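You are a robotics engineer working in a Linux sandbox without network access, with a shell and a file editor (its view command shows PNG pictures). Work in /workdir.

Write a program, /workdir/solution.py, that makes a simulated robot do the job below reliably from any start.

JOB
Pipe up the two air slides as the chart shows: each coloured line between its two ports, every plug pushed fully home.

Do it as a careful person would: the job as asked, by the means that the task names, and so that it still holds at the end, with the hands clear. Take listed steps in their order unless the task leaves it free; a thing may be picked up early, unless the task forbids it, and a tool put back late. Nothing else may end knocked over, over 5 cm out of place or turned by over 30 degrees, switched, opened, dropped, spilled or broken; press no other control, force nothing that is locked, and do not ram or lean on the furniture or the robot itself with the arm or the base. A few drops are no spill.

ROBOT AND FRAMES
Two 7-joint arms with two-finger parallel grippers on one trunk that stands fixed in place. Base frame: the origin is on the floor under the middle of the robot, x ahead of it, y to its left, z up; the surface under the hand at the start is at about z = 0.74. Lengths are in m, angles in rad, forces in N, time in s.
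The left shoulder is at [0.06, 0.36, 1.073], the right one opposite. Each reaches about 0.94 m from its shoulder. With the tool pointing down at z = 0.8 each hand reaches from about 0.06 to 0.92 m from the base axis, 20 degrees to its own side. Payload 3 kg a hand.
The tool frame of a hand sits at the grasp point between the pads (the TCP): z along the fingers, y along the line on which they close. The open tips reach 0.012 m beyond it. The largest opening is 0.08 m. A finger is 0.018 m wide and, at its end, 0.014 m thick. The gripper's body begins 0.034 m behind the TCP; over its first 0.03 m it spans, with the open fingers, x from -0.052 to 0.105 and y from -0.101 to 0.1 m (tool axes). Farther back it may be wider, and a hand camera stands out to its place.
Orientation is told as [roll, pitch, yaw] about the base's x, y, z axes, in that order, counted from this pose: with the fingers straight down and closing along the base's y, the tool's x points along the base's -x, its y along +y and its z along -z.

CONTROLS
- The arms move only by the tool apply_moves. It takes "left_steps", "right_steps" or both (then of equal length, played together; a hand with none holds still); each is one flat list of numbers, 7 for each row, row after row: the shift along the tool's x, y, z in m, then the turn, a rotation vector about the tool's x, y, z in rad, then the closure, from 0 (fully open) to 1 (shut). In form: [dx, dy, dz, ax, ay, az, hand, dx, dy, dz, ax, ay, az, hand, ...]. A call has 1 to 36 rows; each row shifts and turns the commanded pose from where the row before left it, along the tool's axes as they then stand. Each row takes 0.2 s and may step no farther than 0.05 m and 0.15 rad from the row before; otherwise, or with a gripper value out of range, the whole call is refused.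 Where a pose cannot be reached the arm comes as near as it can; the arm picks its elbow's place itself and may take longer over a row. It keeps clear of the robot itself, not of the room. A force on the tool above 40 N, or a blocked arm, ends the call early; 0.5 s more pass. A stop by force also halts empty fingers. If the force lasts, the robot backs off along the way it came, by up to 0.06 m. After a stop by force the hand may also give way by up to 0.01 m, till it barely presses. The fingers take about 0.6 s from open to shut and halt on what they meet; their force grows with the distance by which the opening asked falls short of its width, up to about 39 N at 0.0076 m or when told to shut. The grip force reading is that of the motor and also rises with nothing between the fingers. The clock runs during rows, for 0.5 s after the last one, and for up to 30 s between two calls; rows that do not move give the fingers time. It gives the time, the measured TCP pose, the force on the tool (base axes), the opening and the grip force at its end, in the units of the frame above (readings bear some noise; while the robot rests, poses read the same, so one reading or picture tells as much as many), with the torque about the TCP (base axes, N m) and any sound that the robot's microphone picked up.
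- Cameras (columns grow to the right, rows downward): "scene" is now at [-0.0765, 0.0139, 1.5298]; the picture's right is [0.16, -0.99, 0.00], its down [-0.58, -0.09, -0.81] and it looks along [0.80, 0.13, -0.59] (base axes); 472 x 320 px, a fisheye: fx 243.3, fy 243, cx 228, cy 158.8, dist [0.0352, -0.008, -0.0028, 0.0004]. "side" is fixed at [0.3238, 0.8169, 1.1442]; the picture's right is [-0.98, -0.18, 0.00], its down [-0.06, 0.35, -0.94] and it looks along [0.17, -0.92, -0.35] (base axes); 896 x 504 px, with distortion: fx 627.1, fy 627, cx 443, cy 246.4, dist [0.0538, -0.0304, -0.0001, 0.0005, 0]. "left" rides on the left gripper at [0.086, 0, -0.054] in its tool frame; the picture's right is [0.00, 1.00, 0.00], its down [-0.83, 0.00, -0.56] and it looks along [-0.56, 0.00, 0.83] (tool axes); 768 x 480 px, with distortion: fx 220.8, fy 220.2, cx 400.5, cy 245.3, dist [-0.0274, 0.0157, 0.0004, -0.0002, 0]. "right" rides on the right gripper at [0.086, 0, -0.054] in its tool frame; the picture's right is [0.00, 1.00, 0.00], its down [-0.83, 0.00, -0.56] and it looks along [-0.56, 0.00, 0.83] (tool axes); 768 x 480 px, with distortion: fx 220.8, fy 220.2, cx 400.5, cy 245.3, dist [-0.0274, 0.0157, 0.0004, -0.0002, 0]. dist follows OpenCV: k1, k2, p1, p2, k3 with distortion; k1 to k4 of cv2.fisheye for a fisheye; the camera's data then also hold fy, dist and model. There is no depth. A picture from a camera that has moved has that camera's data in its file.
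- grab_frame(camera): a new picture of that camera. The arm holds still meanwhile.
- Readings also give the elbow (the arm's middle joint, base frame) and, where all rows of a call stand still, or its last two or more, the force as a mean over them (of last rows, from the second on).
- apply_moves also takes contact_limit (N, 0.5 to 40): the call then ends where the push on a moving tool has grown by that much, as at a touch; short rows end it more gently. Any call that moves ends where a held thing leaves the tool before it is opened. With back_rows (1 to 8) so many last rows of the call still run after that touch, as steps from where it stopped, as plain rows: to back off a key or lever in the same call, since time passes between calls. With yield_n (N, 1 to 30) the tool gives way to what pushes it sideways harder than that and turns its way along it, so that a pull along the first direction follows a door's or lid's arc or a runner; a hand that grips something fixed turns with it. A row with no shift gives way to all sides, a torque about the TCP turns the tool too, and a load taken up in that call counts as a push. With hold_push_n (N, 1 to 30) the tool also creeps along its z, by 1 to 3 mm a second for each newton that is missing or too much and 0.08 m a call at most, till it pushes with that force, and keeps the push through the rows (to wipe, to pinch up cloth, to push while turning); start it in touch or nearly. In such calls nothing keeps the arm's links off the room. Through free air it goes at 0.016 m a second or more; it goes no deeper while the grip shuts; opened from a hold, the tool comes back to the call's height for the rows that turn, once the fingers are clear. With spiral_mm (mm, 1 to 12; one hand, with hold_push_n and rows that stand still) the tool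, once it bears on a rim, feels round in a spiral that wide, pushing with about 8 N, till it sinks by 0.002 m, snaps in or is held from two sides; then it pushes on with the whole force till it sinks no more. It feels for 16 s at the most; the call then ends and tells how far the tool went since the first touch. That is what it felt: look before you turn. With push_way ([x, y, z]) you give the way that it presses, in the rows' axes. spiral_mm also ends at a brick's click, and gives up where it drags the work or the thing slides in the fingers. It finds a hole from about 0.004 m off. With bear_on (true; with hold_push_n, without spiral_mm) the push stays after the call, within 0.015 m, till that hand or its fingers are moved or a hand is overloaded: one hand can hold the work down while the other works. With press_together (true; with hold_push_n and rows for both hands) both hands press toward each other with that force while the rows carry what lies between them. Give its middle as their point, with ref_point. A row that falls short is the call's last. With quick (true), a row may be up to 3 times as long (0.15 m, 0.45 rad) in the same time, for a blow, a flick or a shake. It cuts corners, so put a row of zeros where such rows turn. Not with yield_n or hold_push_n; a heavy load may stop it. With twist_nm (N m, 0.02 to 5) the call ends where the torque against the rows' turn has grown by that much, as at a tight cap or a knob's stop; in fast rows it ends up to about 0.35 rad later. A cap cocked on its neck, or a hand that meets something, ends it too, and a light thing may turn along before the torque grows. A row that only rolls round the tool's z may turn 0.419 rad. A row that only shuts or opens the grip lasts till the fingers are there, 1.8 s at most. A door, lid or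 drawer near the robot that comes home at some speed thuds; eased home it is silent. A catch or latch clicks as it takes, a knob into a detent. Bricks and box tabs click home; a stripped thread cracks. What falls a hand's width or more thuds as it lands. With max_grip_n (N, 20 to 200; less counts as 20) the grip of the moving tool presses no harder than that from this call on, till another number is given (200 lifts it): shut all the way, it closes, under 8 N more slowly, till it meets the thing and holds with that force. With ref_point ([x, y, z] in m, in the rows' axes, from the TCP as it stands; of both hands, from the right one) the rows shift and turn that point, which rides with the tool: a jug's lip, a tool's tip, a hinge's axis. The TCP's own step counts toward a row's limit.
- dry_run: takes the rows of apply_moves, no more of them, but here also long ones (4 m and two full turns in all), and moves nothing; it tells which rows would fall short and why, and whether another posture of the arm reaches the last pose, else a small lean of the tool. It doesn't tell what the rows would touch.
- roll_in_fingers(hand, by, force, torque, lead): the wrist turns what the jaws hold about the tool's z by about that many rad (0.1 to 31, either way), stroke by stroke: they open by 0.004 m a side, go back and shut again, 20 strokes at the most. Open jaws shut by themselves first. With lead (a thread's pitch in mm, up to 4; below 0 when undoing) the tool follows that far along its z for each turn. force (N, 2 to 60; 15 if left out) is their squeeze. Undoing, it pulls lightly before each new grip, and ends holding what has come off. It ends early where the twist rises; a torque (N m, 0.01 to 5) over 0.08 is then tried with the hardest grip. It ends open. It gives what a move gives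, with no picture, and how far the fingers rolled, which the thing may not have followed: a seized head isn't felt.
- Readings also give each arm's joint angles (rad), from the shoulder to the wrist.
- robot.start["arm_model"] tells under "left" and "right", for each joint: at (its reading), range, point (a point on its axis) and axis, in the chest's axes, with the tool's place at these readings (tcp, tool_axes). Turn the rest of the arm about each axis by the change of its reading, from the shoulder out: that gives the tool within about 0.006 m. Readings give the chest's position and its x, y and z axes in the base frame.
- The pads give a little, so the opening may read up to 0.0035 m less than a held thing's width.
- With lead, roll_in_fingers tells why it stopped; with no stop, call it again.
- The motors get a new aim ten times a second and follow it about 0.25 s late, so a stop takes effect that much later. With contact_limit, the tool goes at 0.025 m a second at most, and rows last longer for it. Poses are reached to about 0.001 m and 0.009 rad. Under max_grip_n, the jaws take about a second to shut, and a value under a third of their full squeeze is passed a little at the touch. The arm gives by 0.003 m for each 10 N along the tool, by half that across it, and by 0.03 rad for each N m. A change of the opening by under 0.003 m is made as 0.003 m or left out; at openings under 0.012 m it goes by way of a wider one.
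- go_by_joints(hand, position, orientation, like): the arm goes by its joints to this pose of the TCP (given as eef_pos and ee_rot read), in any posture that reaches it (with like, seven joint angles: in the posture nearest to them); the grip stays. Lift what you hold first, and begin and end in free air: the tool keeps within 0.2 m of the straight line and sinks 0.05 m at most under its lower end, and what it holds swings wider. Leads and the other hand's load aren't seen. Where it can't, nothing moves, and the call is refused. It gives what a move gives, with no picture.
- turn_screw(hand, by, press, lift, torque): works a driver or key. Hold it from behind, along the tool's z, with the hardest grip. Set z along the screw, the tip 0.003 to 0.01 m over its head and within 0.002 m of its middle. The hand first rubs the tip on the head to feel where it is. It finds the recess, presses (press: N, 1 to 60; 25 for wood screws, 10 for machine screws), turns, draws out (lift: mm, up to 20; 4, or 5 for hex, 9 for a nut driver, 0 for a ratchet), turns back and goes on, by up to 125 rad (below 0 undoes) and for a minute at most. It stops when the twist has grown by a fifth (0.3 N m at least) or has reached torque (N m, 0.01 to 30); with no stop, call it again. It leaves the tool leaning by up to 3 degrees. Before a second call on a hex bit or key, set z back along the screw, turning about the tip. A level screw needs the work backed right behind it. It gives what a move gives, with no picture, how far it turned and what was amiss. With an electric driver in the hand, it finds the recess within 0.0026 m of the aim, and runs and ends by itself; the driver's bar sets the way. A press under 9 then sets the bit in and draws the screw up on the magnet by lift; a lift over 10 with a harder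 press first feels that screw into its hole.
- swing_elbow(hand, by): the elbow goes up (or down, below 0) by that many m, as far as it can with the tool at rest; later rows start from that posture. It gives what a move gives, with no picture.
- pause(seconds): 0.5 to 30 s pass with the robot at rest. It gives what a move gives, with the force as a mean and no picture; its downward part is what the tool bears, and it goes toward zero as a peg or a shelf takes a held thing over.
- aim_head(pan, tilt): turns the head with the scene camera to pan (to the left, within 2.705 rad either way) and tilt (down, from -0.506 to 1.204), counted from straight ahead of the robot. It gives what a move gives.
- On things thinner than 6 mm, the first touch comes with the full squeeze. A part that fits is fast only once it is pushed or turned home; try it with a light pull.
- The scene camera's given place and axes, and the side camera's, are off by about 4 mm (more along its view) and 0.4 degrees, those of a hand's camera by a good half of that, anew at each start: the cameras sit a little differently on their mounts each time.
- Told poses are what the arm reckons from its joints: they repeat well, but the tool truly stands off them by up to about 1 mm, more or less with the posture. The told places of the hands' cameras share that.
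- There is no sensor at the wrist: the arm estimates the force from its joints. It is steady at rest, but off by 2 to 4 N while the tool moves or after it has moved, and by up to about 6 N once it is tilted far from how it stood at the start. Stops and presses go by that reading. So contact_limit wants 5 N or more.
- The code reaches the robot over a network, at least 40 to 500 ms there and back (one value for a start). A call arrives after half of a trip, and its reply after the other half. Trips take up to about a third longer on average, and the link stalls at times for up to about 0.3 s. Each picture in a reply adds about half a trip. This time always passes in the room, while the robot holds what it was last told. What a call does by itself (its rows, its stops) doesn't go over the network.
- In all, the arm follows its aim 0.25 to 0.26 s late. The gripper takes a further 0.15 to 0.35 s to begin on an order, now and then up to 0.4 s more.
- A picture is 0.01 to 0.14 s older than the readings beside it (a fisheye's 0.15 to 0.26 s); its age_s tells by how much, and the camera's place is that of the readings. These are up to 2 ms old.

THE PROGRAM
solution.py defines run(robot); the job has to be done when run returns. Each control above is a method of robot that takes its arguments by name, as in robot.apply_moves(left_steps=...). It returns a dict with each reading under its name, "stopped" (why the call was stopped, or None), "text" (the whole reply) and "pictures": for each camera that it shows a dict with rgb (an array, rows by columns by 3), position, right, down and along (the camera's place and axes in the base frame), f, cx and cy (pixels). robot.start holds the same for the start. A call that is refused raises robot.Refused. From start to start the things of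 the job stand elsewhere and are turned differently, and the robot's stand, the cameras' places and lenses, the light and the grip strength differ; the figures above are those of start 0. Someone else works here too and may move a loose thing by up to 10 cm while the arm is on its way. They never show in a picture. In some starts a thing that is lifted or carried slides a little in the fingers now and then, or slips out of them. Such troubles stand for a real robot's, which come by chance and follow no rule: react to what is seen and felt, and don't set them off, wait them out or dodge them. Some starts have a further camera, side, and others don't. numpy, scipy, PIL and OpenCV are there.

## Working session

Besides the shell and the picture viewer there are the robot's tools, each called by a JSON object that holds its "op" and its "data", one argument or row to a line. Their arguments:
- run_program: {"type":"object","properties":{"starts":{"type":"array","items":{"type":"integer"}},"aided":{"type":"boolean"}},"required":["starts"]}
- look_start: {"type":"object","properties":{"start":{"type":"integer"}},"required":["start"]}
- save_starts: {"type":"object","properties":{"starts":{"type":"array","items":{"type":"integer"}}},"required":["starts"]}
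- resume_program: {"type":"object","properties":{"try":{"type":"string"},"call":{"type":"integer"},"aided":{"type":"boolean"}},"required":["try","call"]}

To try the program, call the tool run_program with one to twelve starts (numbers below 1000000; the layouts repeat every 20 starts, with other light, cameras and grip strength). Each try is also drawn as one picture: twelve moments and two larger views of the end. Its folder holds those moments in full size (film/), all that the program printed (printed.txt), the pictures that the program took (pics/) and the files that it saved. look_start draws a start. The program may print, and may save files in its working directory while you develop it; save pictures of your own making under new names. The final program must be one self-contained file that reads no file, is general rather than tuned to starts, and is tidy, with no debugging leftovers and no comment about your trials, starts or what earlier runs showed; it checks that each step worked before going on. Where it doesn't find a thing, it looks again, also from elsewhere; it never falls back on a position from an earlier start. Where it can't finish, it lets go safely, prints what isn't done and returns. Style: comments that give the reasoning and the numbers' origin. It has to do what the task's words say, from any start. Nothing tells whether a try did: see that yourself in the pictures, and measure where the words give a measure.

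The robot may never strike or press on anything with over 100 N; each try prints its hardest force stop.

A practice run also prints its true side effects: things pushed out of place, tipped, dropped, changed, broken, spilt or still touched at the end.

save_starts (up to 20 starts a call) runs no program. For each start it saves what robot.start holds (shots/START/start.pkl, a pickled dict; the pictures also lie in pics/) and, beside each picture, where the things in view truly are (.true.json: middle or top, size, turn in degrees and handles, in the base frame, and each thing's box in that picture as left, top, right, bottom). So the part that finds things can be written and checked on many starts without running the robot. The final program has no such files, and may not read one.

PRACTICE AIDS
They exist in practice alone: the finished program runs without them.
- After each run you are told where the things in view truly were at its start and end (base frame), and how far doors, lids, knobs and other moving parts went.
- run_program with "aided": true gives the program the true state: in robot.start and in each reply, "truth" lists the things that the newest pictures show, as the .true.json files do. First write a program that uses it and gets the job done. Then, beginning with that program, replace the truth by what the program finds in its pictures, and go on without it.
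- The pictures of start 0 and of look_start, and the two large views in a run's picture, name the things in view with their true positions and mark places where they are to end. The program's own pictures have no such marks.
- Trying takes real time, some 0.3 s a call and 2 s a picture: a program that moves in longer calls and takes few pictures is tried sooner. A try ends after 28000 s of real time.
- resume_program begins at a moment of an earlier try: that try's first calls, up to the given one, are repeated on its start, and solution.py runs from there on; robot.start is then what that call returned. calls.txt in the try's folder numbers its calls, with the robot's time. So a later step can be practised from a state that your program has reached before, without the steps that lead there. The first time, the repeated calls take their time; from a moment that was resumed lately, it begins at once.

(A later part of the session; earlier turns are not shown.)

{"op": "run_program", "data": {
  "starts": [66,77,43,49,50,53,54,24,25,41,51,59],
  "aided": true
}}

```text
start 66: the program ran to its end; ended at 1102 s after 707 calls; force stops 0; side effects: none; picture: runs/011_start66/film.png
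truly, at the start (base frame, m): yellow air line middle [0.53, 0.244, 0.743]; yellow plug middle [0.656, 0.271, 0.748], turned -97.0 degrees; yellow plug middle [0.646, 0.187, 0.748], turned -97.0 degrees; red air line middle [0.483, -0.015, 0.744]; red plug middle [0.605, -0.002, 0.748], turned -96.0 degrees; red plug middle [0.596, -0.085, 0.748], turned -96.0 degrees; green air line middle [0.564, -0.063, 0.743]; green plug middle [0.678, 0.003, 0.748], turned -83.0 degrees; green plug middle [0.689, -0.08, 0.748], turned -83.0 degrees; blue air line middle [0.422, -0.16, 0.742]; blue plug middle [0.526, -0.084, 0.748], turned -73.0 degrees; blue plug middle [0.551, -0.164, 0.748], turned -73.0 degrees; black air line middle [0.511, -0.341, 0.743]; black plug middle [0.64, -0.333, 0.748], turned -106.0 degrees; black plug middle [0.617, -0.414, 0.748], turned -106.0 degrees; piping chart middle [0.949, 0.003, 0.873], turned -84.0 degrees
truly, at the end (base frame, m): yellow air line middle [0.598, 0.106, 0.763]; yellow plug middle [0.71, 0.203, 0.786], turned -90.0 degrees; yellow plug middle [0.71, 0.005, 0.786], turned -90.0 degrees; red air line middle [0.638, 0.165, 0.766]; red plug middle [0.71, 0.147, 0.786], turned -90.0 degrees; red plug middle [0.71, 0.055, 0.786], turned -90.0 degrees; green air line middle [0.649, -0.207, 0.781]; green plug middle [0.71, -0.045, 0.786], turned 90.0 degrees; green plug middle [0.711, -0.383, 0.786], turned -91.0 degrees; blue air line middle [0.593, -0.178, 0.761]; blue plug middle [0.71, -0.145, 0.786], turned -90.0 degrees; blue plug middle [0.711, -0.235, 0.786], turned -90.0 degrees; black air line middle [0.603, -0.213, 0.763]; black plug middle [0.71, -0.095, 0.786], turned -90.0 degrees; black plug middle [0.711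, -0.327, 0.786], turned -90.0 degrees
Trying again: the plug could not be brought home.
All ten plugs are home.
cpu 66 fails 2

start 77: the program ran to its end; ended at 1032 s after 590 calls; force stops 0; side effects: none; picture: runs/011_start77/film.png
truly, at the start (base frame, m): yellow air line middle [0.395, 0.423, 0.743]; yellow plug middle [0.521, 0.399, 0.748], turned -119.0 degrees; yellow plug middle [0.484, 0.333, 0.748], turned -116.0 degrees; red air line middle [0.447, 0.287, 0.743]; red plug middle [0.575, 0.273, 0.748], turned -115.0 degrees; red plug middle [0.539, 0.197, 0.748], turned -115.0 degrees; green air line middle [0.409, -0.011, 0.743]; green plug middle [0.488, 0.086, 0.748], turned -64.0 degrees; green plug middle [0.538, 0.016, 0.748], turned -61.0 degrees; blue air line middle [0.346, -0.04, 0.743]; blue plug middle [0.468, 0.005, 0.748], turned -89.0 degrees; blue plug middle [0.469, -0.08, 0.748], turned -88.0 degrees; black air line middle [0.442, -0.13, 0.743]; black plug middle [0.563, -0.08, 0.748], turned -90.0 degrees; black plug middle [0.564, -0.164, 0.748], turned -90.0 degrees; piping chart middle [0.893, 0.085, 0.873], turned -95.0 degrees
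truly, at the end (base frame, m): yellow air line middle [0.498, 0.253, 0.765]; yellow plug middle [0.61, 0.353, 0.786], turned -90.0 degrees; yellow plug middle [0.61, 0.155, 0.786], turned -90.0 degrees; red air line middle [0.492, 0.251, 0.762]; red plug middle [0.61, 0.297, 0.786], turned -90.0 degrees; red plug middle [0.61, 0.205, 0.786], turned -90.0 degrees; green air line middle [0.567, -0.083, 0.807]; green plug middle [0.608, 0.105, 0.786], turned -89.0 degrees; green plug middle [0.61, -0.233, 0.786], turned 90.0 degrees; blue air line middle [0.492, -0.044, 0.763]; blue plug middle [0.61, 0.005, 0.786], turned -91.0 degrees; blue plug middle [0.61, -0.085, 0.786], turned -90.0 degrees; black air line middle [0.507, -0.073, 0.767]; black plug middle [0.61, 0.055, 0.786], turned -90.0 degrees; black plug middle [0.61, -0.177, 0.786], turned -90.0 degrees
Trying again: the plug could not be brought home.
Trying again: the plug could not be brought home.
All ten plugs are home.
cpu 44 fails 4

start 43: the program ran to its end; ended at 746 s after 444 calls; force stops 0; side effects: none; picture: runs/011_start43/film.png
truly, at the start (base frame, m): yellow air line middle [0.391, 0.235, 0.744]; yellow plug middle [0.5, 0.298, 0.748], turned -81.0 degrees; yellow plug middle [0.521, 0.216, 0.748], turned -81.0 degrees; red air line middle [0.402, 0.222, 0.743]; red plug middle [0.535, 0.256, 0.748], turned -95.0 degrees; red plug middle [0.511, 0.17, 0.748], turned -87.0 degrees; green air line middle [0.457, 0.037, 0.744]; green plug middle [0.57, 0.094, 0.748], turned -79.0 degrees; green plug middle [0.585, 0.012, 0.748], turned -79.0 degrees; blue air line middle [0.334, 0.026, 0.742]; blue plug middle [0.456, 0.068, 0.748], turned -90.0 degrees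; blue plug middle [0.457, -0.016, 0.748], turned -90.0 degrees; black air line middle [0.386, -0.164, 0.743]; black plug middle [0.513, -0.143, 0.748], turned -100.0 degrees; black plug middle [0.499, -0.225, 0.748], turned -100.0 degrees; piping chart middle [0.875, 0.031, 0.873], turned -98.0 degrees
truly, at the end (base frame, m): yellow air line middle [0.498, 0.254, 0.765]; yellow plug middle [0.61, 0.353, 0.786], turned -90.0 degrees; yellow plug middle [0.61, 0.155, 0.786], turned -90.0 degrees; red air line middle [0.492, 0.243, 0.761]; red plug middle [0.61, 0.297, 0.786], turned -90.0 degrees; red plug middle [0.61, 0.205, 0.786], turned -90.0 degrees; green air line middle [0.53, -0.063, 0.775]; green plug middle [0.61, 0.105, 0.786], turned -90.0 degrees; green plug middle [0.611, -0.233, 0.786], turned -90.0 degrees; blue air line middle [0.492, -0.039, 0.761]; blue plug middle [0.61, 0.005, 0.786], turned -90.0 degrees; blue plug middle [0.611, -0.085, 0.786], turned -90.0 degrees; black air line middle [0.502, -0.061, 0.765]; black plug middle [0.61, 0.055, 0.786], turned -90.0 degrees; black plug middle [0.611, -0.177, 0.786], turned -90.0 degrees
All ten plugs are home.
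cpu 32 fails 0

start 49: the program ran to its end; ended at 787 s after 461 calls; force stops 0; side effects: none; picture: runs/011_start49/film.png
truly, at the start (base frame, m): yellow air line middle [0.376, 0.273, 0.743]; yellow plug middle [0.485, 0.34, 0.748], turned -77.0 degrees; yellow plug middle [0.504, 0.258, 0.748], turned -77.0 degrees; red air line middle [0.422, 0.217, 0.744]; red plug middle [0.547, 0.185, 0.748], turned -123.0 degrees; red plug middle [0.501, 0.115, 0.748], turned -124.0 degrees; green air line middle [0.446, 0.058, 0.745]; green plug middle [0.567, 0.114, 0.748], turned -93.0 degrees; green plug middle [0.563, 0.031, 0.748], turned -93.0 degrees; blue air line middle [0.417, -0.039, 0.743]; blue plug middle [0.541, -0.006, 0.748], turned -94.0 degrees; blue plug middle [0.535, -0.089, 0.748], turned -94.0 degrees; black air line middle [0.431, -0.316, 0.743]; black plug middle [0.501, -0.207, 0.748], turned -52.0 degrees; black plug middle [0.553, -0.273, 0.748], turned -52.0 degrees; piping chart middle [0.876, -0.034, 0.873], turned -88.0 degrees
truly, at the end (base frame, m): yellow air line middle [0.498, 0.205, 0.763]; yellow plug middle [0.61, 0.303, 0.786], turned -90.0 degrees; yellow plug middle [0.61, 0.105, 0.786], turned -90.0 degrees; red air line middle [0.493, 0.201, 0.76]; red plug middle [0.61, 0.247, 0.785], turned -90.0 degrees; red plug middle [0.61, 0.155, 0.786], turned -90.0 degrees; green air line middle [0.532, -0.118, 0.776]; green plug middle [0.61, 0.055, 0.786], turned -90.0 degrees; green plug middle [0.61, -0.283, 0.786], turned -89.0 degrees; blue air line middle [0.492, -0.089, 0.761]; blue plug middle [0.61, -0.045, 0.786], turned -90.0 degrees; blue plug middle [0.611, -0.135, 0.786],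 turned -90.0 degrees; black air line middle [0.502, -0.111, 0.766]; black plug middle [0.61, 0.005, 0.786], turned -90.0 degrees; black plug middle [0.611, -0.227, 0.786], turned -90.0 degrees
All ten plugs are home.
cpu 33 fails 0

start 50: the program ran to its end; ended at 799 s after 547 calls; force stops 0; side effects: none; picture: runs/011_start50/film.png
truly, at the start (base frame, m): yellow air line middle [0.441, 0.255, 0.743]; yellow plug middle [0.57, 0.254, 0.748], turned -110.0 degrees; yellow plug middle [0.542, 0.175, 0.748], turned -110.0 degrees; red air line middle [0.553, 0.173, 0.743]; red plug middle [0.683, 0.218, 0.748], turned -105.0 degrees; red plug middle [0.662, 0.136, 0.748], turned -105.0 degrees; green air line middle [0.509, 0.053, 0.744]; green plug middle [0.636, 0.055, 0.748], turned -106.0 degrees; green plug middle [0.613, -0.026, 0.748], turned -106.0 degrees; blue air line middle [0.547, -0.036, 0.743]; blue plug middle [0.668, -0.014, 0.748], turned -104.0 degrees; blue plug middle [0.665, -0.1, 0.748], turned -100.0 degrees; black air line middle [0.413, -0.253, 0.741]; black plug middle [0.527, -0.193, 0.748], turned -82.0 degrees; black plug middle [0.539, -0.277, 0.748], turned -82.0 degrees; piping chart middle [0.963, 0.104, 0.873], turned -97.0 degrees
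truly, at the end (base frame, m): yellow air line middle [0.599, 0.213, 0.763]; yellow plug middle [0.71, 0.303, 0.786], turned -90.0 degrees; yellow plug middle [0.71, 0.105, 0.786], turned -90.0 degrees; red air line middle [0.6, 0.166, 0.761]; red plug middle [0.71, 0.247, 0.786], turned -90.0 degrees; red plug middle [0.71, 0.155, 0.786], turned -90.0 degrees; green air line middle [0.631, -0.114, 0.775]; green plug middle [0.71, 0.055, 0.786], turned -90.0 degrees; green plug middle [0.711, -0.283, 0.786], turned -90.0 degrees; blue air line middle [0.593, -0.082, 0.761]; blue plug middle [0.71, -0.045, 0.786], turned -90.0 degrees; blue plug middle [0.711, -0.135, 0.786], turned -90.0 degrees; black air line middle [0.603, -0.113, 0.765]; black plug middle [0.71, 0.005, 0.786], turned -90.0 degrees; black plug middle [0.71, -0.227, 0.786], turned -90.0 degrees
Trying again: the plug slipped out of the fingers.
All ten plugs are home.
cpu 49 fails 1

start 53: the program ran to its end; ended at 2195 s after 1359 calls; force stops 0; side effects: none; picture: runs/011_start53/film.png
truly, at the start (base frame, m): yellow air line middle [0.509, 0.318, 0.743]; yellow plug middle [0.636, 0.342, 0.748], turned -98.0 degrees; yellow plug middle [0.624, 0.259, 0.748], turned -98.0 degrees; red air line middle [0.496, 0.119, 0.743]; red plug middle [0.605, 0.188, 0.748], turned -77.0 degrees; red plug middle [0.624, 0.106, 0.748], turned -77.0 degrees; green air line middle [0.483, -0.017, 0.743]; green plug middle [0.597, 0.043, 0.748], turned -81.0 degrees; green plug middle [0.61, -0.04, 0.748], turned -81.0 degrees; blue air line middle [0.415, -0.068, 0.744]; blue plug middle [0.522, 0.002, 0.748], turned -76.0 degrees; blue plug middle [0.543, -0.079, 0.748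], turned -76.0 degrees; black air line middle [0.406, -0.242, 0.743]; black plug middle [0.534, -0.232, 0.748], turned -104.0 degrees; black plug middle [0.514, -0.313, 0.748], turned -104.0 degrees
truly, at the end (base frame, m): yellow air line middle [0.548, 0.204, 0.764]; yellow plug middle [0.66, 0.303, 0.786], turned -90.0 degrees; yellow plug middle [0.66, 0.105, 0.786], turned -90.0 degrees; red air line middle [0.542, 0.201, 0.76]; red plug middle [0.66, 0.247, 0.786], turned -90.0 degrees; red plug middle [0.66, 0.155, 0.786], turned -90.0 degrees; green air line middle [0.543, 0.201, 0.771]; green plug middle [0.659, 0.055, 0.786], turned -90.0 degrees; green plug middle [0.549, 0.348, 0.749], turned 95.0 degrees; blue air line middle [0.594, -0.023, 0.78]; blue plug middle [0.66, -0.044, 0.786], turned -91.0 degrees; blue plug middle [0.66, -0.135, 0.786], turned -90.0 degrees; black air line middle [0.553, -0.113, 0.763]; black plug middle [0.66, 0.005, 0.786], turned -90.0 degrees; black plug middle [0.661, -0.227, 0.786], turned -90.0 degrees
Trying again: the plug could not be brought home.
Trying again: the plug could not be brought home.
Trying again: the plug could not be brought home.
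Trying again: the plug could not be brought home.
Not piped: slide B SHUT
cpu 88 fails 8

start 54: the program ran to its end; ended at 850 s after 497 calls; force stops 0; side effects: none; picture: runs/011_start54/film.png
truly, at the start (base frame, m): yellow air line middle [0.423, 0.375, 0.743]; yellow plug middle [0.552, 0.38, 0.748], turned -107.0 degrees; yellow plug middle [0.527, 0.299, 0.748], turned -107.0 degrees; red air line middle [0.387, 0.089, 0.744]; red plug middle [0.516, 0.103, 0.748], turned -104.0 degrees; red plug middle [0.495, 0.019, 0.748], turned -100.0 degrees; green air line middle [0.459, 0.002, 0.743]; green plug middle [0.579, 0.045, 0.748], turned -96.0 degrees; green plug middle [0.582, -0.039, 0.748], turned -89.0 degrees; blue air line middle [0.461, -0.028, 0.744]; blue plug middle [0.588, 0.003, 0.748], turned -96.0 degrees; blue plug middle [0.577, -0.081, 0.748], turned -97.0 degrees; black air line middle [0.439, -0.304, 0.743]; black plug middle [0.524, -0.208, 0.748], turned -60.0 degrees; black plug middle [0.565, -0.281, 0.748], turned -60.0 degrees; piping chart middle [0.86, 0.096, 0.873], turned -100.0 degrees
truly, at the end (base frame, m): yellow air line middle [0.498, 0.205, 0.763]; yellow plug middle [0.61, 0.303, 0.786], turned -90.0 degrees; yellow plug middle [0.61, 0.105, 0.786], turned -90.0 degrees; red air line middle [0.492, 0.198, 0.762]; red plug middle [0.61, 0.247, 0.786], turned -90.0 degrees; red plug middle [0.61, 0.155, 0.786], turned -90.0 degrees; green air line middle [0.53, -0.113, 0.774]; green plug middle [0.61, 0.055, 0.786], turned -90.0 degrees; green plug middle [0.611, -0.283, 0.786], turned -90.0 degrees; blue air line middle [0.492, -0.091, 0.761]; blue plug middle [0.611, -0.045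, 0.786], turned -90.0 degrees; blue plug middle [0.611, -0.135, 0.786], turned -90.0 degrees; black air line middle [0.503, -0.111, 0.765]; black plug middle [0.61, 0.005, 0.786], turned -90.0 degrees; black plug middle [0.611, -0.227, 0.786], turned -90.0 degrees
All ten plugs are home.
cpu 42 fails 0

start 24: the program ran to its end; ended at 740 s after 465 calls; force stops 0; side effects: none; picture: runs/011_start24/film.png
truly, at the start (base frame, m): yellow air line middle [0.508, 0.337, 0.743]; yellow plug middle [0.636, 0.321, 0.748], turned -116.0 degrees; yellow plug middle [0.599, 0.245, 0.748], turned -116.0 degrees; red air line middle [0.468, 0.143, 0.743]; red plug middle [0.597, 0.144, 0.748], turned -109.0 degrees; red plug middle [0.57, 0.064, 0.748], turned -109.0 degrees; green air line middle [0.504, -0.033, 0.743]; green plug middle [0.627, 0.005, 0.748], turned -92.0 degrees; green plug middle [0.625, -0.079, 0.748], turned -92.0 degrees; blue air line middle [0.483, -0.189, 0.743]; blue plug middle [0.593, -0.122, 0.748], turned -78.0 degrees; blue plug middle [0.611, -0.204, 0.748], turned -78.0 degrees; black air line middle [0.463, -0.373, 0.743]; black plug middle [0.563, -0.292, 0.748], turned -70.0 degrees; black plug middle [0.592, -0.371, 0.748], turned -70.0 degrees
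truly, at the end (base frame, m): yellow air line middle [0.548, 0.155, 0.765]; yellow plug middle [0.66, 0.253, 0.786], turned -90.0 degrees; yellow plug middle [0.66, 0.055, 0.786], turned -90.0 degrees; red air line middle [0.543, 0.142, 0.759]; red plug middle [0.66, 0.197, 0.786], turned -90.0 degrees; red plug middle [0.66, 0.105, 0.786], turned -90.0 degrees; green air line middle [0.58, -0.163, 0.774]; green plug middle [0.66, 0.005, 0.786], turned -90.0 degrees; green plug middle [0.661, -0.333, 0.786], turned -90.0 degrees; blue air line middle [0.542, -0.142, 0.761]; blue plug middle [0.66, -0.095, 0.786], turned -90.0 degrees; blue plug middle [0.661, -0.185, 0.786], turned -90.0 degrees; black air line middle [0.553, -0.162, 0.765]; black plug middle [0.66, -0.045, 0.786], turned -90.0 degrees; black plug middle [0.661, -0.277, 0.786], turned -90.0 degrees
All ten plugs are home.
cpu 36 fails 0

start 25: the program ran to its end; ended at 704 s after 478 calls; force stops 0; side effects: none; picture: runs/011_start25/film.png
truly, at the start (base frame, m): yellow air line middle [0.545, 0.453, 0.743]; yellow plug middle [0.667, 0.411, 0.748], turned -128.0 degrees; yellow plug middle [0.615, 0.345, 0.748], turned -128.0 degrees; red air line middle [0.556, 0.173, 0.743]; red plug middle [0.657, 0.253, 0.748], turned -71.0 degrees; red plug middle [0.685, 0.174, 0.748], turned -71.0 degrees; green air line middle [0.518, 0.047, 0.743]; green plug middle [0.623, 0.121, 0.748], turned -74.0 degrees; green plug middle [0.646, 0.04, 0.748], turned -74.0 degrees; blue air line middle [0.544, -0.111, 0.743]; blue plug middle [0.651, -0.04, 0.748], turned -76.0 degrees; blue plug middle [0.672, -0.122, 0.748], turned -76.0 degrees; black air line middle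 [0.513, -0.218, 0.743]; black plug middle [0.63, -0.165, 0.748], turned -85.0 degrees; black plug middle [0.638, -0.249, 0.748], turned -85.0 degrees; piping chart middle [0.943, -0.046, 0.873], turned -84.0 degrees
truly, at the end (base frame, m): yellow air line middle [0.598, 0.256, 0.765]; yellow plug middle [0.71, 0.353, 0.786], turned -90.0 degrees; yellow plug middle [0.71, 0.155, 0.786], turned -90.0 degrees; red air line middle [0.592, 0.252, 0.761]; red plug middle [0.71, 0.297, 0.786], turned -90.0 degrees; red plug middle [0.71, 0.205, 0.786], turned -90.0 degrees; green air line middle [0.63, -0.063, 0.774]; green plug middle [0.71, 0.105, 0.786], turned -90.0 degrees; green plug middle [0.711, -0.233, 0.786], turned -90.0 degrees; blue air line middle [0.592, -0.039, 0.761]; blue plug middle [0.71, 0.005, 0.786], turned -90.0 degrees; blue plug middle [0.711, -0.085, 0.786], turned -90.0 degrees; black air line middle [0.603, -0.062, 0.765]; black plug middle [0.71, 0.055, 0.786], turned -90.0 degrees; black plug middle [0.711, -0.177, 0.786], turned -90.0 degrees
All ten plugs are home.
cpu 33 fails 0

start 41: the program ran to its end; ended at 1037 s after 512 calls; force stops 0; side effects: none; picture: runs/011_start41/film.png
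truly, at the start (base frame, m): yellow air line middle [0.425, 0.15, 0.743]; yellow plug middle [0.548, 0.191, 0.748], turned -91.0 degrees; yellow plug middle [0.545, 0.107, 0.748], turned -91.0 degrees; red air line middle [0.426, 0.097, 0.744]; red plug middle [0.542, 0.153, 0.748], turned -84.0 degrees; red plug middle [0.551, 0.069, 0.748], turned -84.0 degrees; green air line middle [0.418, -0.032, 0.743]; green plug middle [0.54, 0.01, 0.748], turned -90.0 degrees; green plug middle [0.54, -0.074, 0.748], turned -90.0 degrees; blue air line middle [0.381, -0.175, 0.743]; blue plug middle [0.502, -0.131, 0.748], turned -89.0 degrees; blue plug middle [0.503, -0.215, 0.748], turned -89.0 degrees; black air line middle [0.355, -0.294, 0.743]; black plug middle [0.479, -0.261, 0.748], turned -94.0 degrees; black plug middle [0.474, -0.345, 0.748], turned -94.0 degrees; piping chart middle [0.85, 0.091, 0.873], turned -96.0 degrees
truly, at the end (base frame, m): yellow air line middle [0.499, 0.149, 0.764]; yellow plug middle [0.61, 0.253, 0.786], turned -90.0 degrees; yellow plug middle [0.61, 0.055, 0.786], turned -90.0 degrees; red air line middle [0.492, 0.159, 0.763]; red plug middle [0.61, 0.197, 0.786], turned -90.0 degrees; red plug middle [0.61, 0.105, 0.786], turned -90.0 degrees; green air line middle [0.53, -0.163, 0.775]; green plug middle [0.61, 0.005, 0.786], turned -90.0 degrees; green plug middle [0.61, -0.333, 0.786], turned -91.0 degrees; blue air line middle [0.492, -0.141, 0.76]; blue plug middle [0.611, -0.095, 0.786], turned -90.0 degrees; blue plug middle [0.611, -0.185, 0.786], turned -90.0 degrees; black air line middle [0.503, -0.16, 0.765]; black plug middle [0.61, -0.045, 0.786], turned -90.0 degrees; black plug middle [0.611, -0.277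, 0.786], turned -90.0 degrees
Trying again: the plug could not be brought home.
All ten plugs are home.
cpu 35 fails 2

start 51: the program ran to its end; ended at 846 s after 578 calls; force stops 0; side effects: none; picture: runs/011_start51/film.png
truly, at the start (base frame, m): yellow air line middle [0.452, 0.214, 0.743]; yellow plug middle [0.58, 0.202, 0.748], turned -115.0 degrees; yellow plug middle [0.545, 0.125, 0.748], turned -115.0 degrees; red air line middle [0.518, 0.127, 0.743]; red plug middle [0.65, 0.167, 0.748], turned -111.0 degrees; red plug middle [0.62, 0.089, 0.748], turned -111.0 degrees; green air line middle [0.499, -0.04, 0.744]; green plug middle [0.609, 0.028, 0.748], turned -78.0 degrees; green plug middle [0.625, -0.054, 0.748], turned -78.0 degrees; blue air line middle [0.547, -0.109, 0.743]; blue plug middle [0.676, -0.103, 0.748], turned -106.0 degrees; blue plug middle [0.652, -0.183, 0.748], turned -106.0 degrees; black air line middle [0.546, -0.275, 0.743]; black plug middle [0.671, -0.305, 0.748], turned -122.0 degrees; black plug middle [0.626, -0.376, 0.748], turned -122.0 degrees
truly, at the end (base frame, m): yellow air line middle [0.599, 0.152, 0.762]; yellow plug middle [0.71, 0.253, 0.786], turned -90.0 degrees; yellow plug middle [0.71, 0.055, 0.786], turned -90.0 degrees; red air line middle [0.604, 0.11, 0.762]; red plug middle [0.71, 0.197, 0.786], turned -90.0 degrees; red plug middle [0.71, 0.105, 0.786], turned -90.0 degrees; green air line middle [0.628, -0.158, 0.775]; green plug middle [0.71, 0.004, 0.786], turned -88.0 degrees; green plug middle [0.71, -0.332, 0.786], turned -92.0 degrees; blue air line middle [0.592, -0.142, 0.761]; blue plug middle [0.71, -0.095, 0.786], turned -90.0 degrees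; blue plug middle [0.71, -0.185, 0.786], turned -90.0 degrees; black air line middle [0.603, -0.166, 0.766]; black plug middle [0.71, -0.045, 0.786], turned -90.0 degrees; black plug middle [0.71, -0.277, 0.786], turned -90.0 degrees
All ten plugs are home.
cpu 45 fails 0

start 59: the program ran to its end; ended at 797 s after 478 calls; force stops 0; side effects: none; picture: runs/011_start59/film.png
truly, at the start (base frame, m): yellow air line middle [0.428, 0.308, 0.742]; yellow plug middle [0.543, 0.365, 0.748], turned -83.0 degrees; yellow plug middle [0.555, 0.282, 0.748], turned -83.0 degrees; red air line middle [0.565, 0.26, 0.743]; red plug middle [0.689, 0.293, 0.748], turned -94.0 degrees; red plug middle [0.683, 0.209, 0.748], turned -94.0 degrees; green air line middle [0.521, 0.038, 0.743]; green plug middle [0.624, 0.115, 0.748], turned -72.0 degrees; green plug middle [0.65, 0.035, 0.748], turned -72.0 degrees; blue air line middle [0.456, -0.094, 0.743]; blue plug middle [0.564, -0.022, 0.748], turned -75.0 degrees; blue plug middle [0.585, -0.103, 0.748], turned -75.0 degrees; black air line middle [0.518, -0.195, 0.743]; black plug middle [0.646, -0.203, 0.748], turned -113.0 degrees; black plug middle [0.613, -0.281, 0.748], turned -113.0 degrees
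truly, at the end (base frame, m): yellow air line middle [0.598, 0.257, 0.765]; yellow plug middle [0.71, 0.353, 0.786], turned -90.0 degrees; yellow plug middle [0.71, 0.155, 0.786], turned -90.0 degrees; red air line middle [0.592, 0.253, 0.761]; red plug middle [0.71, 0.297, 0.786], turned -90.0 degrees; red plug middle [0.71, 0.205, 0.786], turned -90.0 degrees; green air line middle [0.63, -0.064, 0.774]; green plug middle [0.71, 0.105, 0.786], turned -90.0 degrees; green plug middle [0.71, -0.233, 0.786], turned -90.0 degrees; blue air line middle [0.592, -0.034, 0.761]; blue plug middle [0.71, 0.005, 0.786], turned -90.0 degrees; blue plug middle [0.71, -0.085, 0.786], turned -90.0 degrees; black air line middle [0.603, -0.061, 0.763]; black plug middle [0.71, 0.055, 0.786], turned -90.0 degrees; black plug middle [0.71, -0.177, 0.786], turned -90.0 degrees
All ten plugs are home.
cpu 37 fails 0
```

```bash
cd /workdir/dev; cp -r parts parts_011; python3 brief.py 011; cat ../runs/011_start53/notes.txt | grep -v '^\[[0-9]*\]   \|grip \|tug\|kept' | cut -c1-200 | head -150
```

```text
011_start24 739s  9> 7+ 5> 8+ 6+ 4+ 3> 0+ 1+ 5+ 9+ 2+ 3:0.7@418+
011_start25 704s  1+ 2+ 9> 3> 0+ 6+ 4+ 3+ 7+ 5> 8+ 5:0.3@391+ 9:0.5@429+
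011_start41 1037s  7+ 9> 6+ 5> 8+ 5:0.4@214+ 4+ 3+ 0+ 1+ 2:0.5@380+ 9:0.7@416 slid@433- slid@444 FAIL@444(0.0571] None)> FAIL@447(brought home) 9:0.5@465+
011_start43 746s  8+ 4+ 3+ 2+ 0+ 1+ 6> 7+ 9> 6+ 5+ 9+
011_start49 787s  6+ 7+ 5> 8+ 9> 5+ 4+ 1+ 0+ 9:0.6@337 9:0.5@346+ 2+ 3:0.5@414+
011_start50 799s  9:0.7@52 9:0.8@61> 7 FAIL@94(the fingers) 5> 8+ 6+ 0+ 3> 2+ 1+ 4+ 5+ 7:0.5@387+ 9t:1.3@420 3- slid@459+ 9t:1.3@479> 9+
011_start51 845s  7+ 9>! give@94 6+ 5> 8+ 9:0.3@197> 5:0.4@225+ 4+ 3> 9:0.5@327+ 2+ moved@403 moved@411 search@411 3t:1.1@430 1+ 3t:1.2@470 3t:1.1@479> 3+ 0+
011_start53 2195s  5> 7+ 8+ 9> 3> 0+ 1+ 2+ 3:0.7@299 6:0.3@310 slid@326 FAIL@326(0.0543] None)> FAIL@329(brought home) 3:0.7@349 4+ 3:0.6@389 moved@405 6t:1.1@418 3:0.6@429 slid@445+ 6t:1.1@467 6:1.1@476+ 5:0.3@510 FAIL@520(tool got)> FAIL@523(brought home) 5:0.9@540 9> 5:0.6@580 5:0.6@593+ 9 FAIL@637(tool got)> FAIL@640(brought home) 9:0.5@660 slid@675 FAIL@675(0.0546] None)> FAIL@678(brought home) 9:1.2@695> 9:0.3@722> moved@749 search@749 search@759 search@771 search@781 9t:1.9@802> 9> 9> 9> 9> 9> 9> 9> 9> 9> 9> 9> 9> 9> 9> 9> 9> 9> 9> 9> 9> 9>
011_start54 849s  7> 6+ 7+ 5> 8+ 3> 1+ 2+ 4+ 0+ 3+ 5+ 9t:1.8@428> 9+
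011_start59 797s  7+ 5> 8+ 4+ 1+ 2+ 0+ 9> 6+ moved@331 5:0.9@340 3:0.9@349 5:0.9@358+ 9+ 3:0.8@429+
011_start66 1101s  5> 8+ 9+ 5t:1.1@143 3> 2+ 1+ 0+ 6t:1.1@276 5t:1.1@285 6t:1.1@294> 7t:1.1@317 6+ 7t:1.1@357 7t:1.1@366> 5+ moved@421 3+ 7D:1.5@467 4t:1.8@476 4t:1.8@485> moved@508 4t:2.0@517 4t:2.0@526> moved@551 4- slid@587-- FAIL@603(0.0548] None)> FAIL@606(brought home) moved@619 4:0.3@628+ 7+
011_start77 1031s  8+ 5> 9> 7+ 2+ 6:1.6@208 3+ 1+ 0+ 6:1.5@313 6:1.4@322+ 4:0.6@356 5+ 4:0.7@402 4:0.7@411+ 9:0.9@450 FAIL@459(tool got)> FAIL@462(brought home) 9:0.3@476- slid@502-- FAIL@518(0.0547] None)> FAIL@521(brought home) 9:0.7@539 slid@554+
[22] cal left 2 20 [ 0.6698  0.0096  0.74   -0.0015] [-0.0006 -0.0001 -0.0002 -0.0011  0.0048  0.0041]
[40] cal right 2 23 [0.6705 0.0101 0.7406 0.0008] [ 0.0018  0.0012 -0.0044 -0.0047  0.0003  0.0018]
[43] chart ['yellow', 'red', 'red', 'yellow', 'green', 'black', 'blue', 'blue', 'black', 'green']
[43] plan 8:1.0 1:0.0 2:0.1 7:0.2 6:0.5 4:0.0 5:1.0 0:0.0 9:2.2 3:2.4
[43] spot 5 [-0.1378 -0.2409] 0.0 [-0.1778 -0.1809] 0.25 5.99 was 7.59
[52] PORT 5 right black [-0.1376 -0.241   0.008 ] -0.25 q 1.12 body 0.0 [0.0171 0.0171] 0.0 ahead 0.0 clean yaw -0.25 0
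[60] spot 5 [-0.1395 -0.2405] 0.002 [-0.1795 -0.1805] 0.25 5.96 was 7.56
[62] laid [-0.1794 -0.1806  0.0802] False [1.9003 0.3984 2.1   ]
[68] plan 7:0.2 1:0.0 6:0.5 2:0.1 0:0.0 4:0.0 8:0.1 5:0.2 9:2.2 3:2.4
[70] untwist right [ 0.53   -0.5489  0.9705] [1.265, -0.857, -1.522, 2.262, -0.962, 1.166, 0.281]
[71] untwisted [-0.211, 0.012, -0.169, 2.334, 0.0, 0.792, -0.377]
[81] PORT 7 right blue [-0.1289 -0.0894  0.008 ] 0.26 q 1.21 body 0.14 [0.0131 0.0171] 0.0 ahead 0.0 clean yaw 0.26 0
[99] push True [-0.0126 -0.1449  0.0545] [-0.4001 -0.0997  0.4   ] 0.0172 135.1
[104] plan 8:0.1 1:0.0 6:0.5 2:0.1 0:0.0 4:0.0 5:0.3 9:2.2 3:2.4
[113] PORT 8 right black [-0.1587 -0.3218  0.008 ] -0.27 q 1.08 body 0.0 [0.0171 0.0171] 0.0 ahead 0.0 clean yaw -0.27 0
[130] push True [-0.014  -0.2371  0.0544] [-0.5997  0.4005  0.    ] 0.0172 179.3
[135] plan 6:0.5 1:0.0 2:0.1 0:0.0 4:0.0 5:0.3 9:2.2 3:2.4
[135] spot 9 [-0.0622 -0.0505] 0.0 [-0.2222 -0.0305] -0.16 4.76 was 5.54
[137] untwist right [ 0.5303 -0.5493  0.9699] [-1.878, 0.785, 1.6, 2.267, -0.901, 1.115, 0.237]
[138] untwisted [-0.503, 0.017, 0.12, 2.33, -0.003, 0.796, -0.379]
[148] PORT 9 right green [-0.0624 -0.0503  0.008 ] 0.15 q 1.12 body 0.0 [0.0171 0.0171] 0.0 ahead 0.0 clean yaw 0.15 0
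[156] spot 9 [-0.0643 -0.0506] 0.002 [-0.2243 -0.0306] -0.15 4.78 was 5.43
[158] laid [-0.2243 -0.0299  0.0811] False [2.301  1.1981 1.2   ]
[164] plan 1:0.0 2:0.2 0:0.0 4:0.0 6:0.3 3:2.4 5:0.1 9:0.3
[164] spot 3 [-0.0482  0.2492] 0.0 [-0.1682  0.1092] 0.13 1.65 was 3.27
[166] untwist right [ 0.5299 -0.5495  0.971 ] [1.244, -0.375, -1.602, 2.311, -0.492, 0.88, -0.033]
[167] untwisted [-0.227, 0.012, -0.155, 2.335, 0.0, 0.792, -0.384]
[177] PORT 3 left yellow [-0.0482  0.2489  0.008 ] -0.15 q 1.07 body 0.0 [0.0171 0.0171] 0.0 ahead 0.0 clean yaw -0.15 0
[185] spot 3 [-0.0502  0.2492] 0.002 [-0.1702  0.1092] 0.15 1.67 was 3.29
[187] laid [-0.1711  0.1098  0.08  ] False [ 3.7961  2.6057 -0.7   ]
[193] plan 0:0.0 1:0.0 2:0.2 4:0.0 6:0.3 5:0.1 9:0.3 3:0.5
[195] untwist left [0.5308 0.568  0.9714] [1.899, -0.047, -2.313, 2.309, -0.052, 0.794, -0.38]
[196] untwisted [-0.131, 0.038, -0.286, 2.3, 0.016, 0.81, -0.431]
[206] PORT 0 left yellow [-0.0479  0.3254  0.008 ] 0.37 q 1.09 body 0.06 [0.0199 0.0199] 0.0 ahead 0.0 clean yaw 0.17 0
[223] push True [-0.0127  0.2931  0.0546] [-0.4982 -1.2007 -0.3   ] 0.0172 343.7
[228] plan 1:0.0 2:0.2 4:0.0 6:0.3 5:0.1 9:0.3 3:0.5
[237] PORT 1 left red [-0.0672  0.1768  0.008 ] 0.23 q 1.35 body 0.0 [0.0171 0.0171] 0.0 ahead 0.0 clean yaw 0.23 0
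[254] push True [-0.0135  0.2371  0.0549] [2.2989 0.7034 0.    ] 0.0174 383.1
[259] plan 2:0.1 4:0.2 6:0.3 5:0.1 9:0.3 3:0.5
[268] PORT 2 left red [-0.0441  0.0933  0.008 ] 0.01 q 1.34 body 0.0 [0.0171 0.0171] 0.0 ahead 0.0 clean yaw 0.01 0
[285] push True [-0.014   0.145   0.0545] [ 3.2977  1.5049 -1.1   ] 0.0174 421.6
[290] plan 3:1.6 6:1.5 4:0.0 5:0.1 9:0.2
[299] PORT 3 left yellow [-0.146   0.1684  0.008 ] -0.84 q 1.02 body 0.66 [0.0171 0.014 ] 0.0 ahead -0.02 clean yaw -0.84 0
[299] plan 6:1.5 4:0.0 5:0.1 9:0.2 3:1.3
[310] PORT 6 right blue [-0.1729 -0.0086  0.008 ] 0.86 q 1.08 body 0.32 [0.0171 0.0171] 0.0 ahead 0.02 clean yaw 0.86 0
[326] slid [-0.0035 -0.0003  0.0074]
[326] FAIL relay True 0.0154 [1.1001 0.0991 1.5   ] [-0.0379 -0.0549  0.0543] None
[326] spot 6 [-0.1742 -0.0101] 0.002 [-0.1367 -0.0601] -0.86 2.64 was 4.11
[328] laid [-0.1361 -0.0603  0.0804] False [2.4013 1.598  2.    ]
[329] FAIL the plug could not be brought home
[334] plan 3:1.3 6:0.0 4:0.0 5:1.0 9:0.2
[336] untwist right [ 0.5309 -0.5474  0.9719] [1.993, -0.012, -2.37, 2.337, -0.021, 0.789, -0.365]
[337] untwisted [1.981, -0.016, -2.361, 2.334, -0.012, 0.796, -0.374]
[338] untwist right [ 0.5304 -0.549   0.9701] [1.979, -0.024, -2.36, 2.328, -0.028, 0.801, -0.356]
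[339] untwisted [2.492, -0.014, -2.875, 2.335, 0.002, 0.792, -0.384]
[349] PORT 3 left yellow [-0.146  0.168  0.008] -0.87 q 1.03 body 0.65 [0.0171 0.0151] 0.0 ahead -0.02 clean yaw -0.87 0
[349] plan 4:0.1 6:0.1 5:1.0 9:0.2 3:1.3
[358] PORT 4 left green [-0.0977  0.024   0.008 ] 0.45 q 1.15 body 0.0 [0.0171 0.0171] 0.0 ahead 0.0 clean yaw 0.45 0
[375] push True [-0.0127  0.045   0.0546] [ 3.8989  0.7058 -3.7   ] 0.0172 555.5
[380] plan 3:1.3 6:0.7 5:1.0 9:0.5
[389] PORT 3 left yellow [-0.1463  0.1681  0.008 ] -0.87 q 1.02 body 0.64 [0.0171 0.014 ] 0.0 ahead -0.02 clean yaw -0.87 0
[389] plan 6:0.3 5:1.0 9:1.6 3:1.3
[393] untwist right [ 0.5303 -0.5498  0.9693] [2.47, -0.019, -2.852, 2.332, -0.017, 0.792, -0.368]
[394] untwisted [2.449, -0.019, -2.833, 2.33, -0.009, 0.798, -0.379]
[395] untwist right [ 0.5304 -0.5508  0.9703] [2.447, -0.016, -2.833, 2.334, 0.0, 0.789, -0.387]
[396] untwisted [2.429, -0.019, -2.815, 2.33, -0.01, 0.794, -0.379]
[405] moved 6
[405] plan 6:1.0 5:1.0 9:1.5 3:1.3
[407] untwist right [ 0.5292 -0.5498  0.97  ] [1.347, -1.407, -1.386, 2.217, -1.325, 1.62, 0.443]
[408] untwisted [-0.274, 0.014, -0.11, 2.335, 0.007, 0.798, -0.387]
[418] PORT 6 right blue [-0.1005 -0.0115  0.008 ] 0.58 q 1.18 tube 1.11 [0.01  0.011] 0.0 ahead 0.0 clean yaw 0.63 0
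[418] plan 3:1.3 6:1.1 5:1.1 9:1.5
[429] PORT 3 left yellow [-0.1462  0.1684  0.008 ] -0.85 q 1.06 body 0.56 [0.0224 0.0184] 0.0 ahead 0.0 clean yaw -1.25 0
[445] slid [-0.0002  0.0001  0.004 ]
[447] push True [-0.0131  0.0953  0.0526] [ 1.6989  0.7025 -0.5   ] 0.0154 658.0
[454] plan 6:0.9 5:1.1 9:1.6
[456] untwist left [0.5316 0.5671 0.9706] [1.862, -0.054, -2.272, 2.307, -0.061, 0.796, -0.368]
[457] untwisted [-0.267, 0.038, -0.147, 2.302, 0.003, 0.803, -0.415]
[467] PORT 6 right blue [-0.1004 -0.0118  0.008 ] 0.58 q 1.15 tube 1.1 [0.011 0.011] 0.0 ahead 0.0 clean yaw 0.63 0
[467] plan 6:1.0 5:1.1 9:1.5
[476] PORT 6 right blue [-0.1004 -0.0113  0.008 ] 0.58 q 1.19 body 1.1 [0.0161 0.0171] 0.0 ahead 0.02 clean yaw 0.58 0
[494] push True [-0.0127 -0.0549  0.0553] [-0.0993  0.9001  0.1   ] 0.0172 727.8
[501] plan 5:1.1 9:1.5
[501] spot 9 [-0.1294  0.0062] 0.0 [-0.2094 -0.0138] -0.45 1.46 was 2.58
[510] PORT 5 right black [-0.1681 -0.1672  0.008 ] 1.07 q 0.87 body 0.26 [0.0171 0.0131] 0.0 ahead 0.02 clean yaw 1.07 0
[520] FAIL relay False 0.0172 [8.0036 4.3934 0.5   ] [-0.1787 -0.1884  0.0729] stopped in row 5 (right hand): the force on the tool changed by as much as was asked; the commanded pose now lies on the 
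[520] spot 5 [-0.169 -0.169] 0.002 [-0.144  -0.1377] -1.07 2.37 was 3.36
[522] laid [-0.1464 -0.1404  0.0238] False [ 1.4993 -0.8012  0.4   ]
[523] FAIL the plug could not be brought home
[528] plan 5:0.6 9:1.5
[528] spot 9 [-0.1294  0.0062] 0.0 [-0.2094 -0.0338] -0.45 1.01 was 2.14
[529] untwist right [ 0.4758 -0.0723  0.9714] [1.108, 0.241, -0.169, 2.208, 2.072, -0.571, -1.258]
[530] untwisted [0.668, 0.009, -0.063, 2.34, -0.005, 0.792, 0.609]
[540] PORT 5 right black [-0.1389 -0.1306  0.008 ] 0.71 q 0.97 body 0.88 [0.0171 0.0131] 0.0 ahead 0.0 clean yaw 0.71 0
[540] plan 5:1.1 9:1.8
[540] spot 9 [-0.1144  0.0191] 0.0 [-0.1944 -0.0209] -0.94 1.42 was 2.95
[549] PORT 9 right green [-0.1143  0.0193  0.008 ] 0.95 q 0.91 body 0.0 [0.0171 0.0171] 0.0 ahead 0.0 clean yaw 0.95 0
[557] spot 9 [-0.1154  0.0177] 0.002 [-0.1954 -0.0223] -0.95 1.43 was 3.3
[559] laid [-0.1946 -0.0229  0.0801] False [ 3.2017  2.0974 -0.1   ]
[565] plan 5:1.2 9:0.3
[567] untwist right [ 0.5297 -0.549   0.9713] [2.0, -0.016, -2.384, 2.337, -0.007, 0.791, -0.377]
[568] untwisted [1.993, -0.017, -2.374, 2.332, -0.019, 0.799, -0.365]
[569] untwist right [ 0.5295 -0.5499  0.9697] [1.99, -0.021, -2.374, 2.334, -0.023, 0.794, -0.374]
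[570] untwisted [2.491, -0.016, -2.876, 2.334, -0.002, 0.794, -0.38]
[580] PORT 5 right black [-0.139  -0.1301  0.008 ] 0.74 q 1.05 body 0.63 [0.0171 0.0171] 0.0 ahead 0.04 clean yaw 0.74 0
[580] plan 5:1.3 9:1.0
[582] untwist right [ 0.53   -0.5502  0.9684] [1.264, -0.77, -1.548, 2.269, -0.89, 1.103, 0.23]
[583] untwisted [-0.243, 0.017, -0.141, 2.335, 0.0, 0.789, -0.387]
[593] PORT 5 right black [-0.1387 -0.13    0.008 ] 0.73 q 0.98 body 0.58 [0.0171 0.014 ] 0.0 ahead 0.03 clean yaw 0.73 0
[612] push True [-0.0126 -0.0047  0.0548] [-1.2982  2.2011  1.4   ] 0.0172 924.1
[619] plan 9:1.1
[628] PORT 9 right green [-0.1509  0.0049  0.008 ] 0.4 q 1.03 body 0.0 [0.0171 0.0171] 0.0 ahead 0.0 clean yaw 0.4 0
[637] FAIL relay True 0.0174 [2.4031 3.798  1.1   ] [-0.103  -0.212   0.0782] stopped in row 9 (right hand): the force on the tool changed by as much as was asked; the commanded pose now lies on the r
[637] spot 9 [-0.1527  0.0042] 0.002 [-0.1777 -0.0083] -0.4 0.23 was 1.11
[639] laid [-0.1771 -0.0095  0.0803] False [ 1.1999 -0.101   1.5   ]
[640] FAIL the plug could not be brought home
[645] plan 9:1.0
[647] untwist right [ 0.529  -0.5498  0.9716] [1.991, -0.016, -2.374, 2.334, -0.024, 0.799, -0.361]
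[648] untwisted [1.981, -0.012, -2.365, 2.337, -0.016, 0.791, -0.37]
[649] untwist right [ 0.5296 -0.5501  0.9701] [1.979, -0.024, -2.363, 2.328, -0.023, 0.803, -0.374]
[650] untwisted [2.491, -0.014, -2.875, 2.337, -0.007, 0.785, -0.382]
[660] PORT 9 right green [-0.2002 -0.0117  0.008 ] 0.97 q 1.17 body 0.52 [0.0186 0.0186] -0.03 ahead 0.0 clean yaw 0.87 0
[675] slid [ 0.0001 -0.0013  0.0077]
[675] FAIL relay True 0.0154 [0.5005 0.5996 1.4   ] [-0.0373 -0.2933  0.0546] None
[675] spot 9 [-0.2014 -0.0134] 0.002 [-0.1639 -0.0009] -0.97 0.38 was 1.65
[677] laid [-0.1652 -0.0014  0.0787] False [ 2.3993 -0.902   2.1   ]
[678] FAIL the plug could not be brought home
[683] plan 9:1.1
[684] untwist right [0.4539 0.073  0.9697] [2.773, -1.206, -1.511, 2.21, -1.866, 1.648, 1.944]
[685] untwisted [0.716, 0.227, 0.122, 2.051, -0.042, 0.866, 0.862]
[695] PORT 9 left green [-0.13   -0.0205  0.008 ] 1.0 q 1.16 body 1.17 [0.0161 0.0131] 0.0 ahead 0.03 clean yaw 1.0 0
[705] spot 9 [-0.131  -0.0221] 0.002 [-0.171  -0.0021] -1.0 0.44 was 3.02
[707] laid [-0.1712 -0.0026  0.0806] False [ 1.2018 -1.1982  1.    ]
[713] plan 9:0.4
[722] PORT 9 left green [-0.1625 -0.0182  0.008 ] 0.01 q 1.19 body 0.32 [0.0151 0.0171] 0.0 ahead -0.04 clean yaw 0.01 0
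[733] spot 9 [-0.1644 -0.0182] 0.002 [-0.1644  0.0018] -0.01 0.46 was 1.01
[735] laid [-0.1644  0.0015  0.0803] False [ 1.9015 -0.9972 -1.    ]
[741] plan 9:1.0
[749] moved 9
[749] search -0.13 {'yellow': 0, 'red': 0, 'green': 0, 'blue': 0, 'black': 0}
[759] search -0.13 {'yellow': 0, 'red': 0, 'green': 0, 'blue': 0, 'black': 0}
[771] search -0.22 {'yellow': 0, 'red': 0, 'green': 0, 'blue': 0, 'black': 0}
[781] search -0.22 {'yellow': 0, 'red': 0, 'green': 0, 'blue': 0, 'black': 0}
[793] plan 9:4.2
[802] PORT 9 left green [-0.0486  0.2735  0.008 ] -1.12 q 0.99 tube 1.93 [0.0223 0.0213] 0.03 ahead 0.0 clean yaw -0.59 0
[808] spot 9 [-0.0627  0.3088] 0.038 [-0.1427  0.3288] 1.19 1.39 was 4.2
[810] laid [-0.1426  0.3285  0.0658] False [ 3.2012 -0.7952  0.1   ]
[816] plan 9:0.2
[817] untwist left [0.487  0.2502 0.9697] [1.552, 0.3, -0.953, 2.304, 2.368, -0.565, -1.246]
[818] untwisted [0.297, -0.168, -0.045, 2.548, -0.012, 0.759, 0.265]
```

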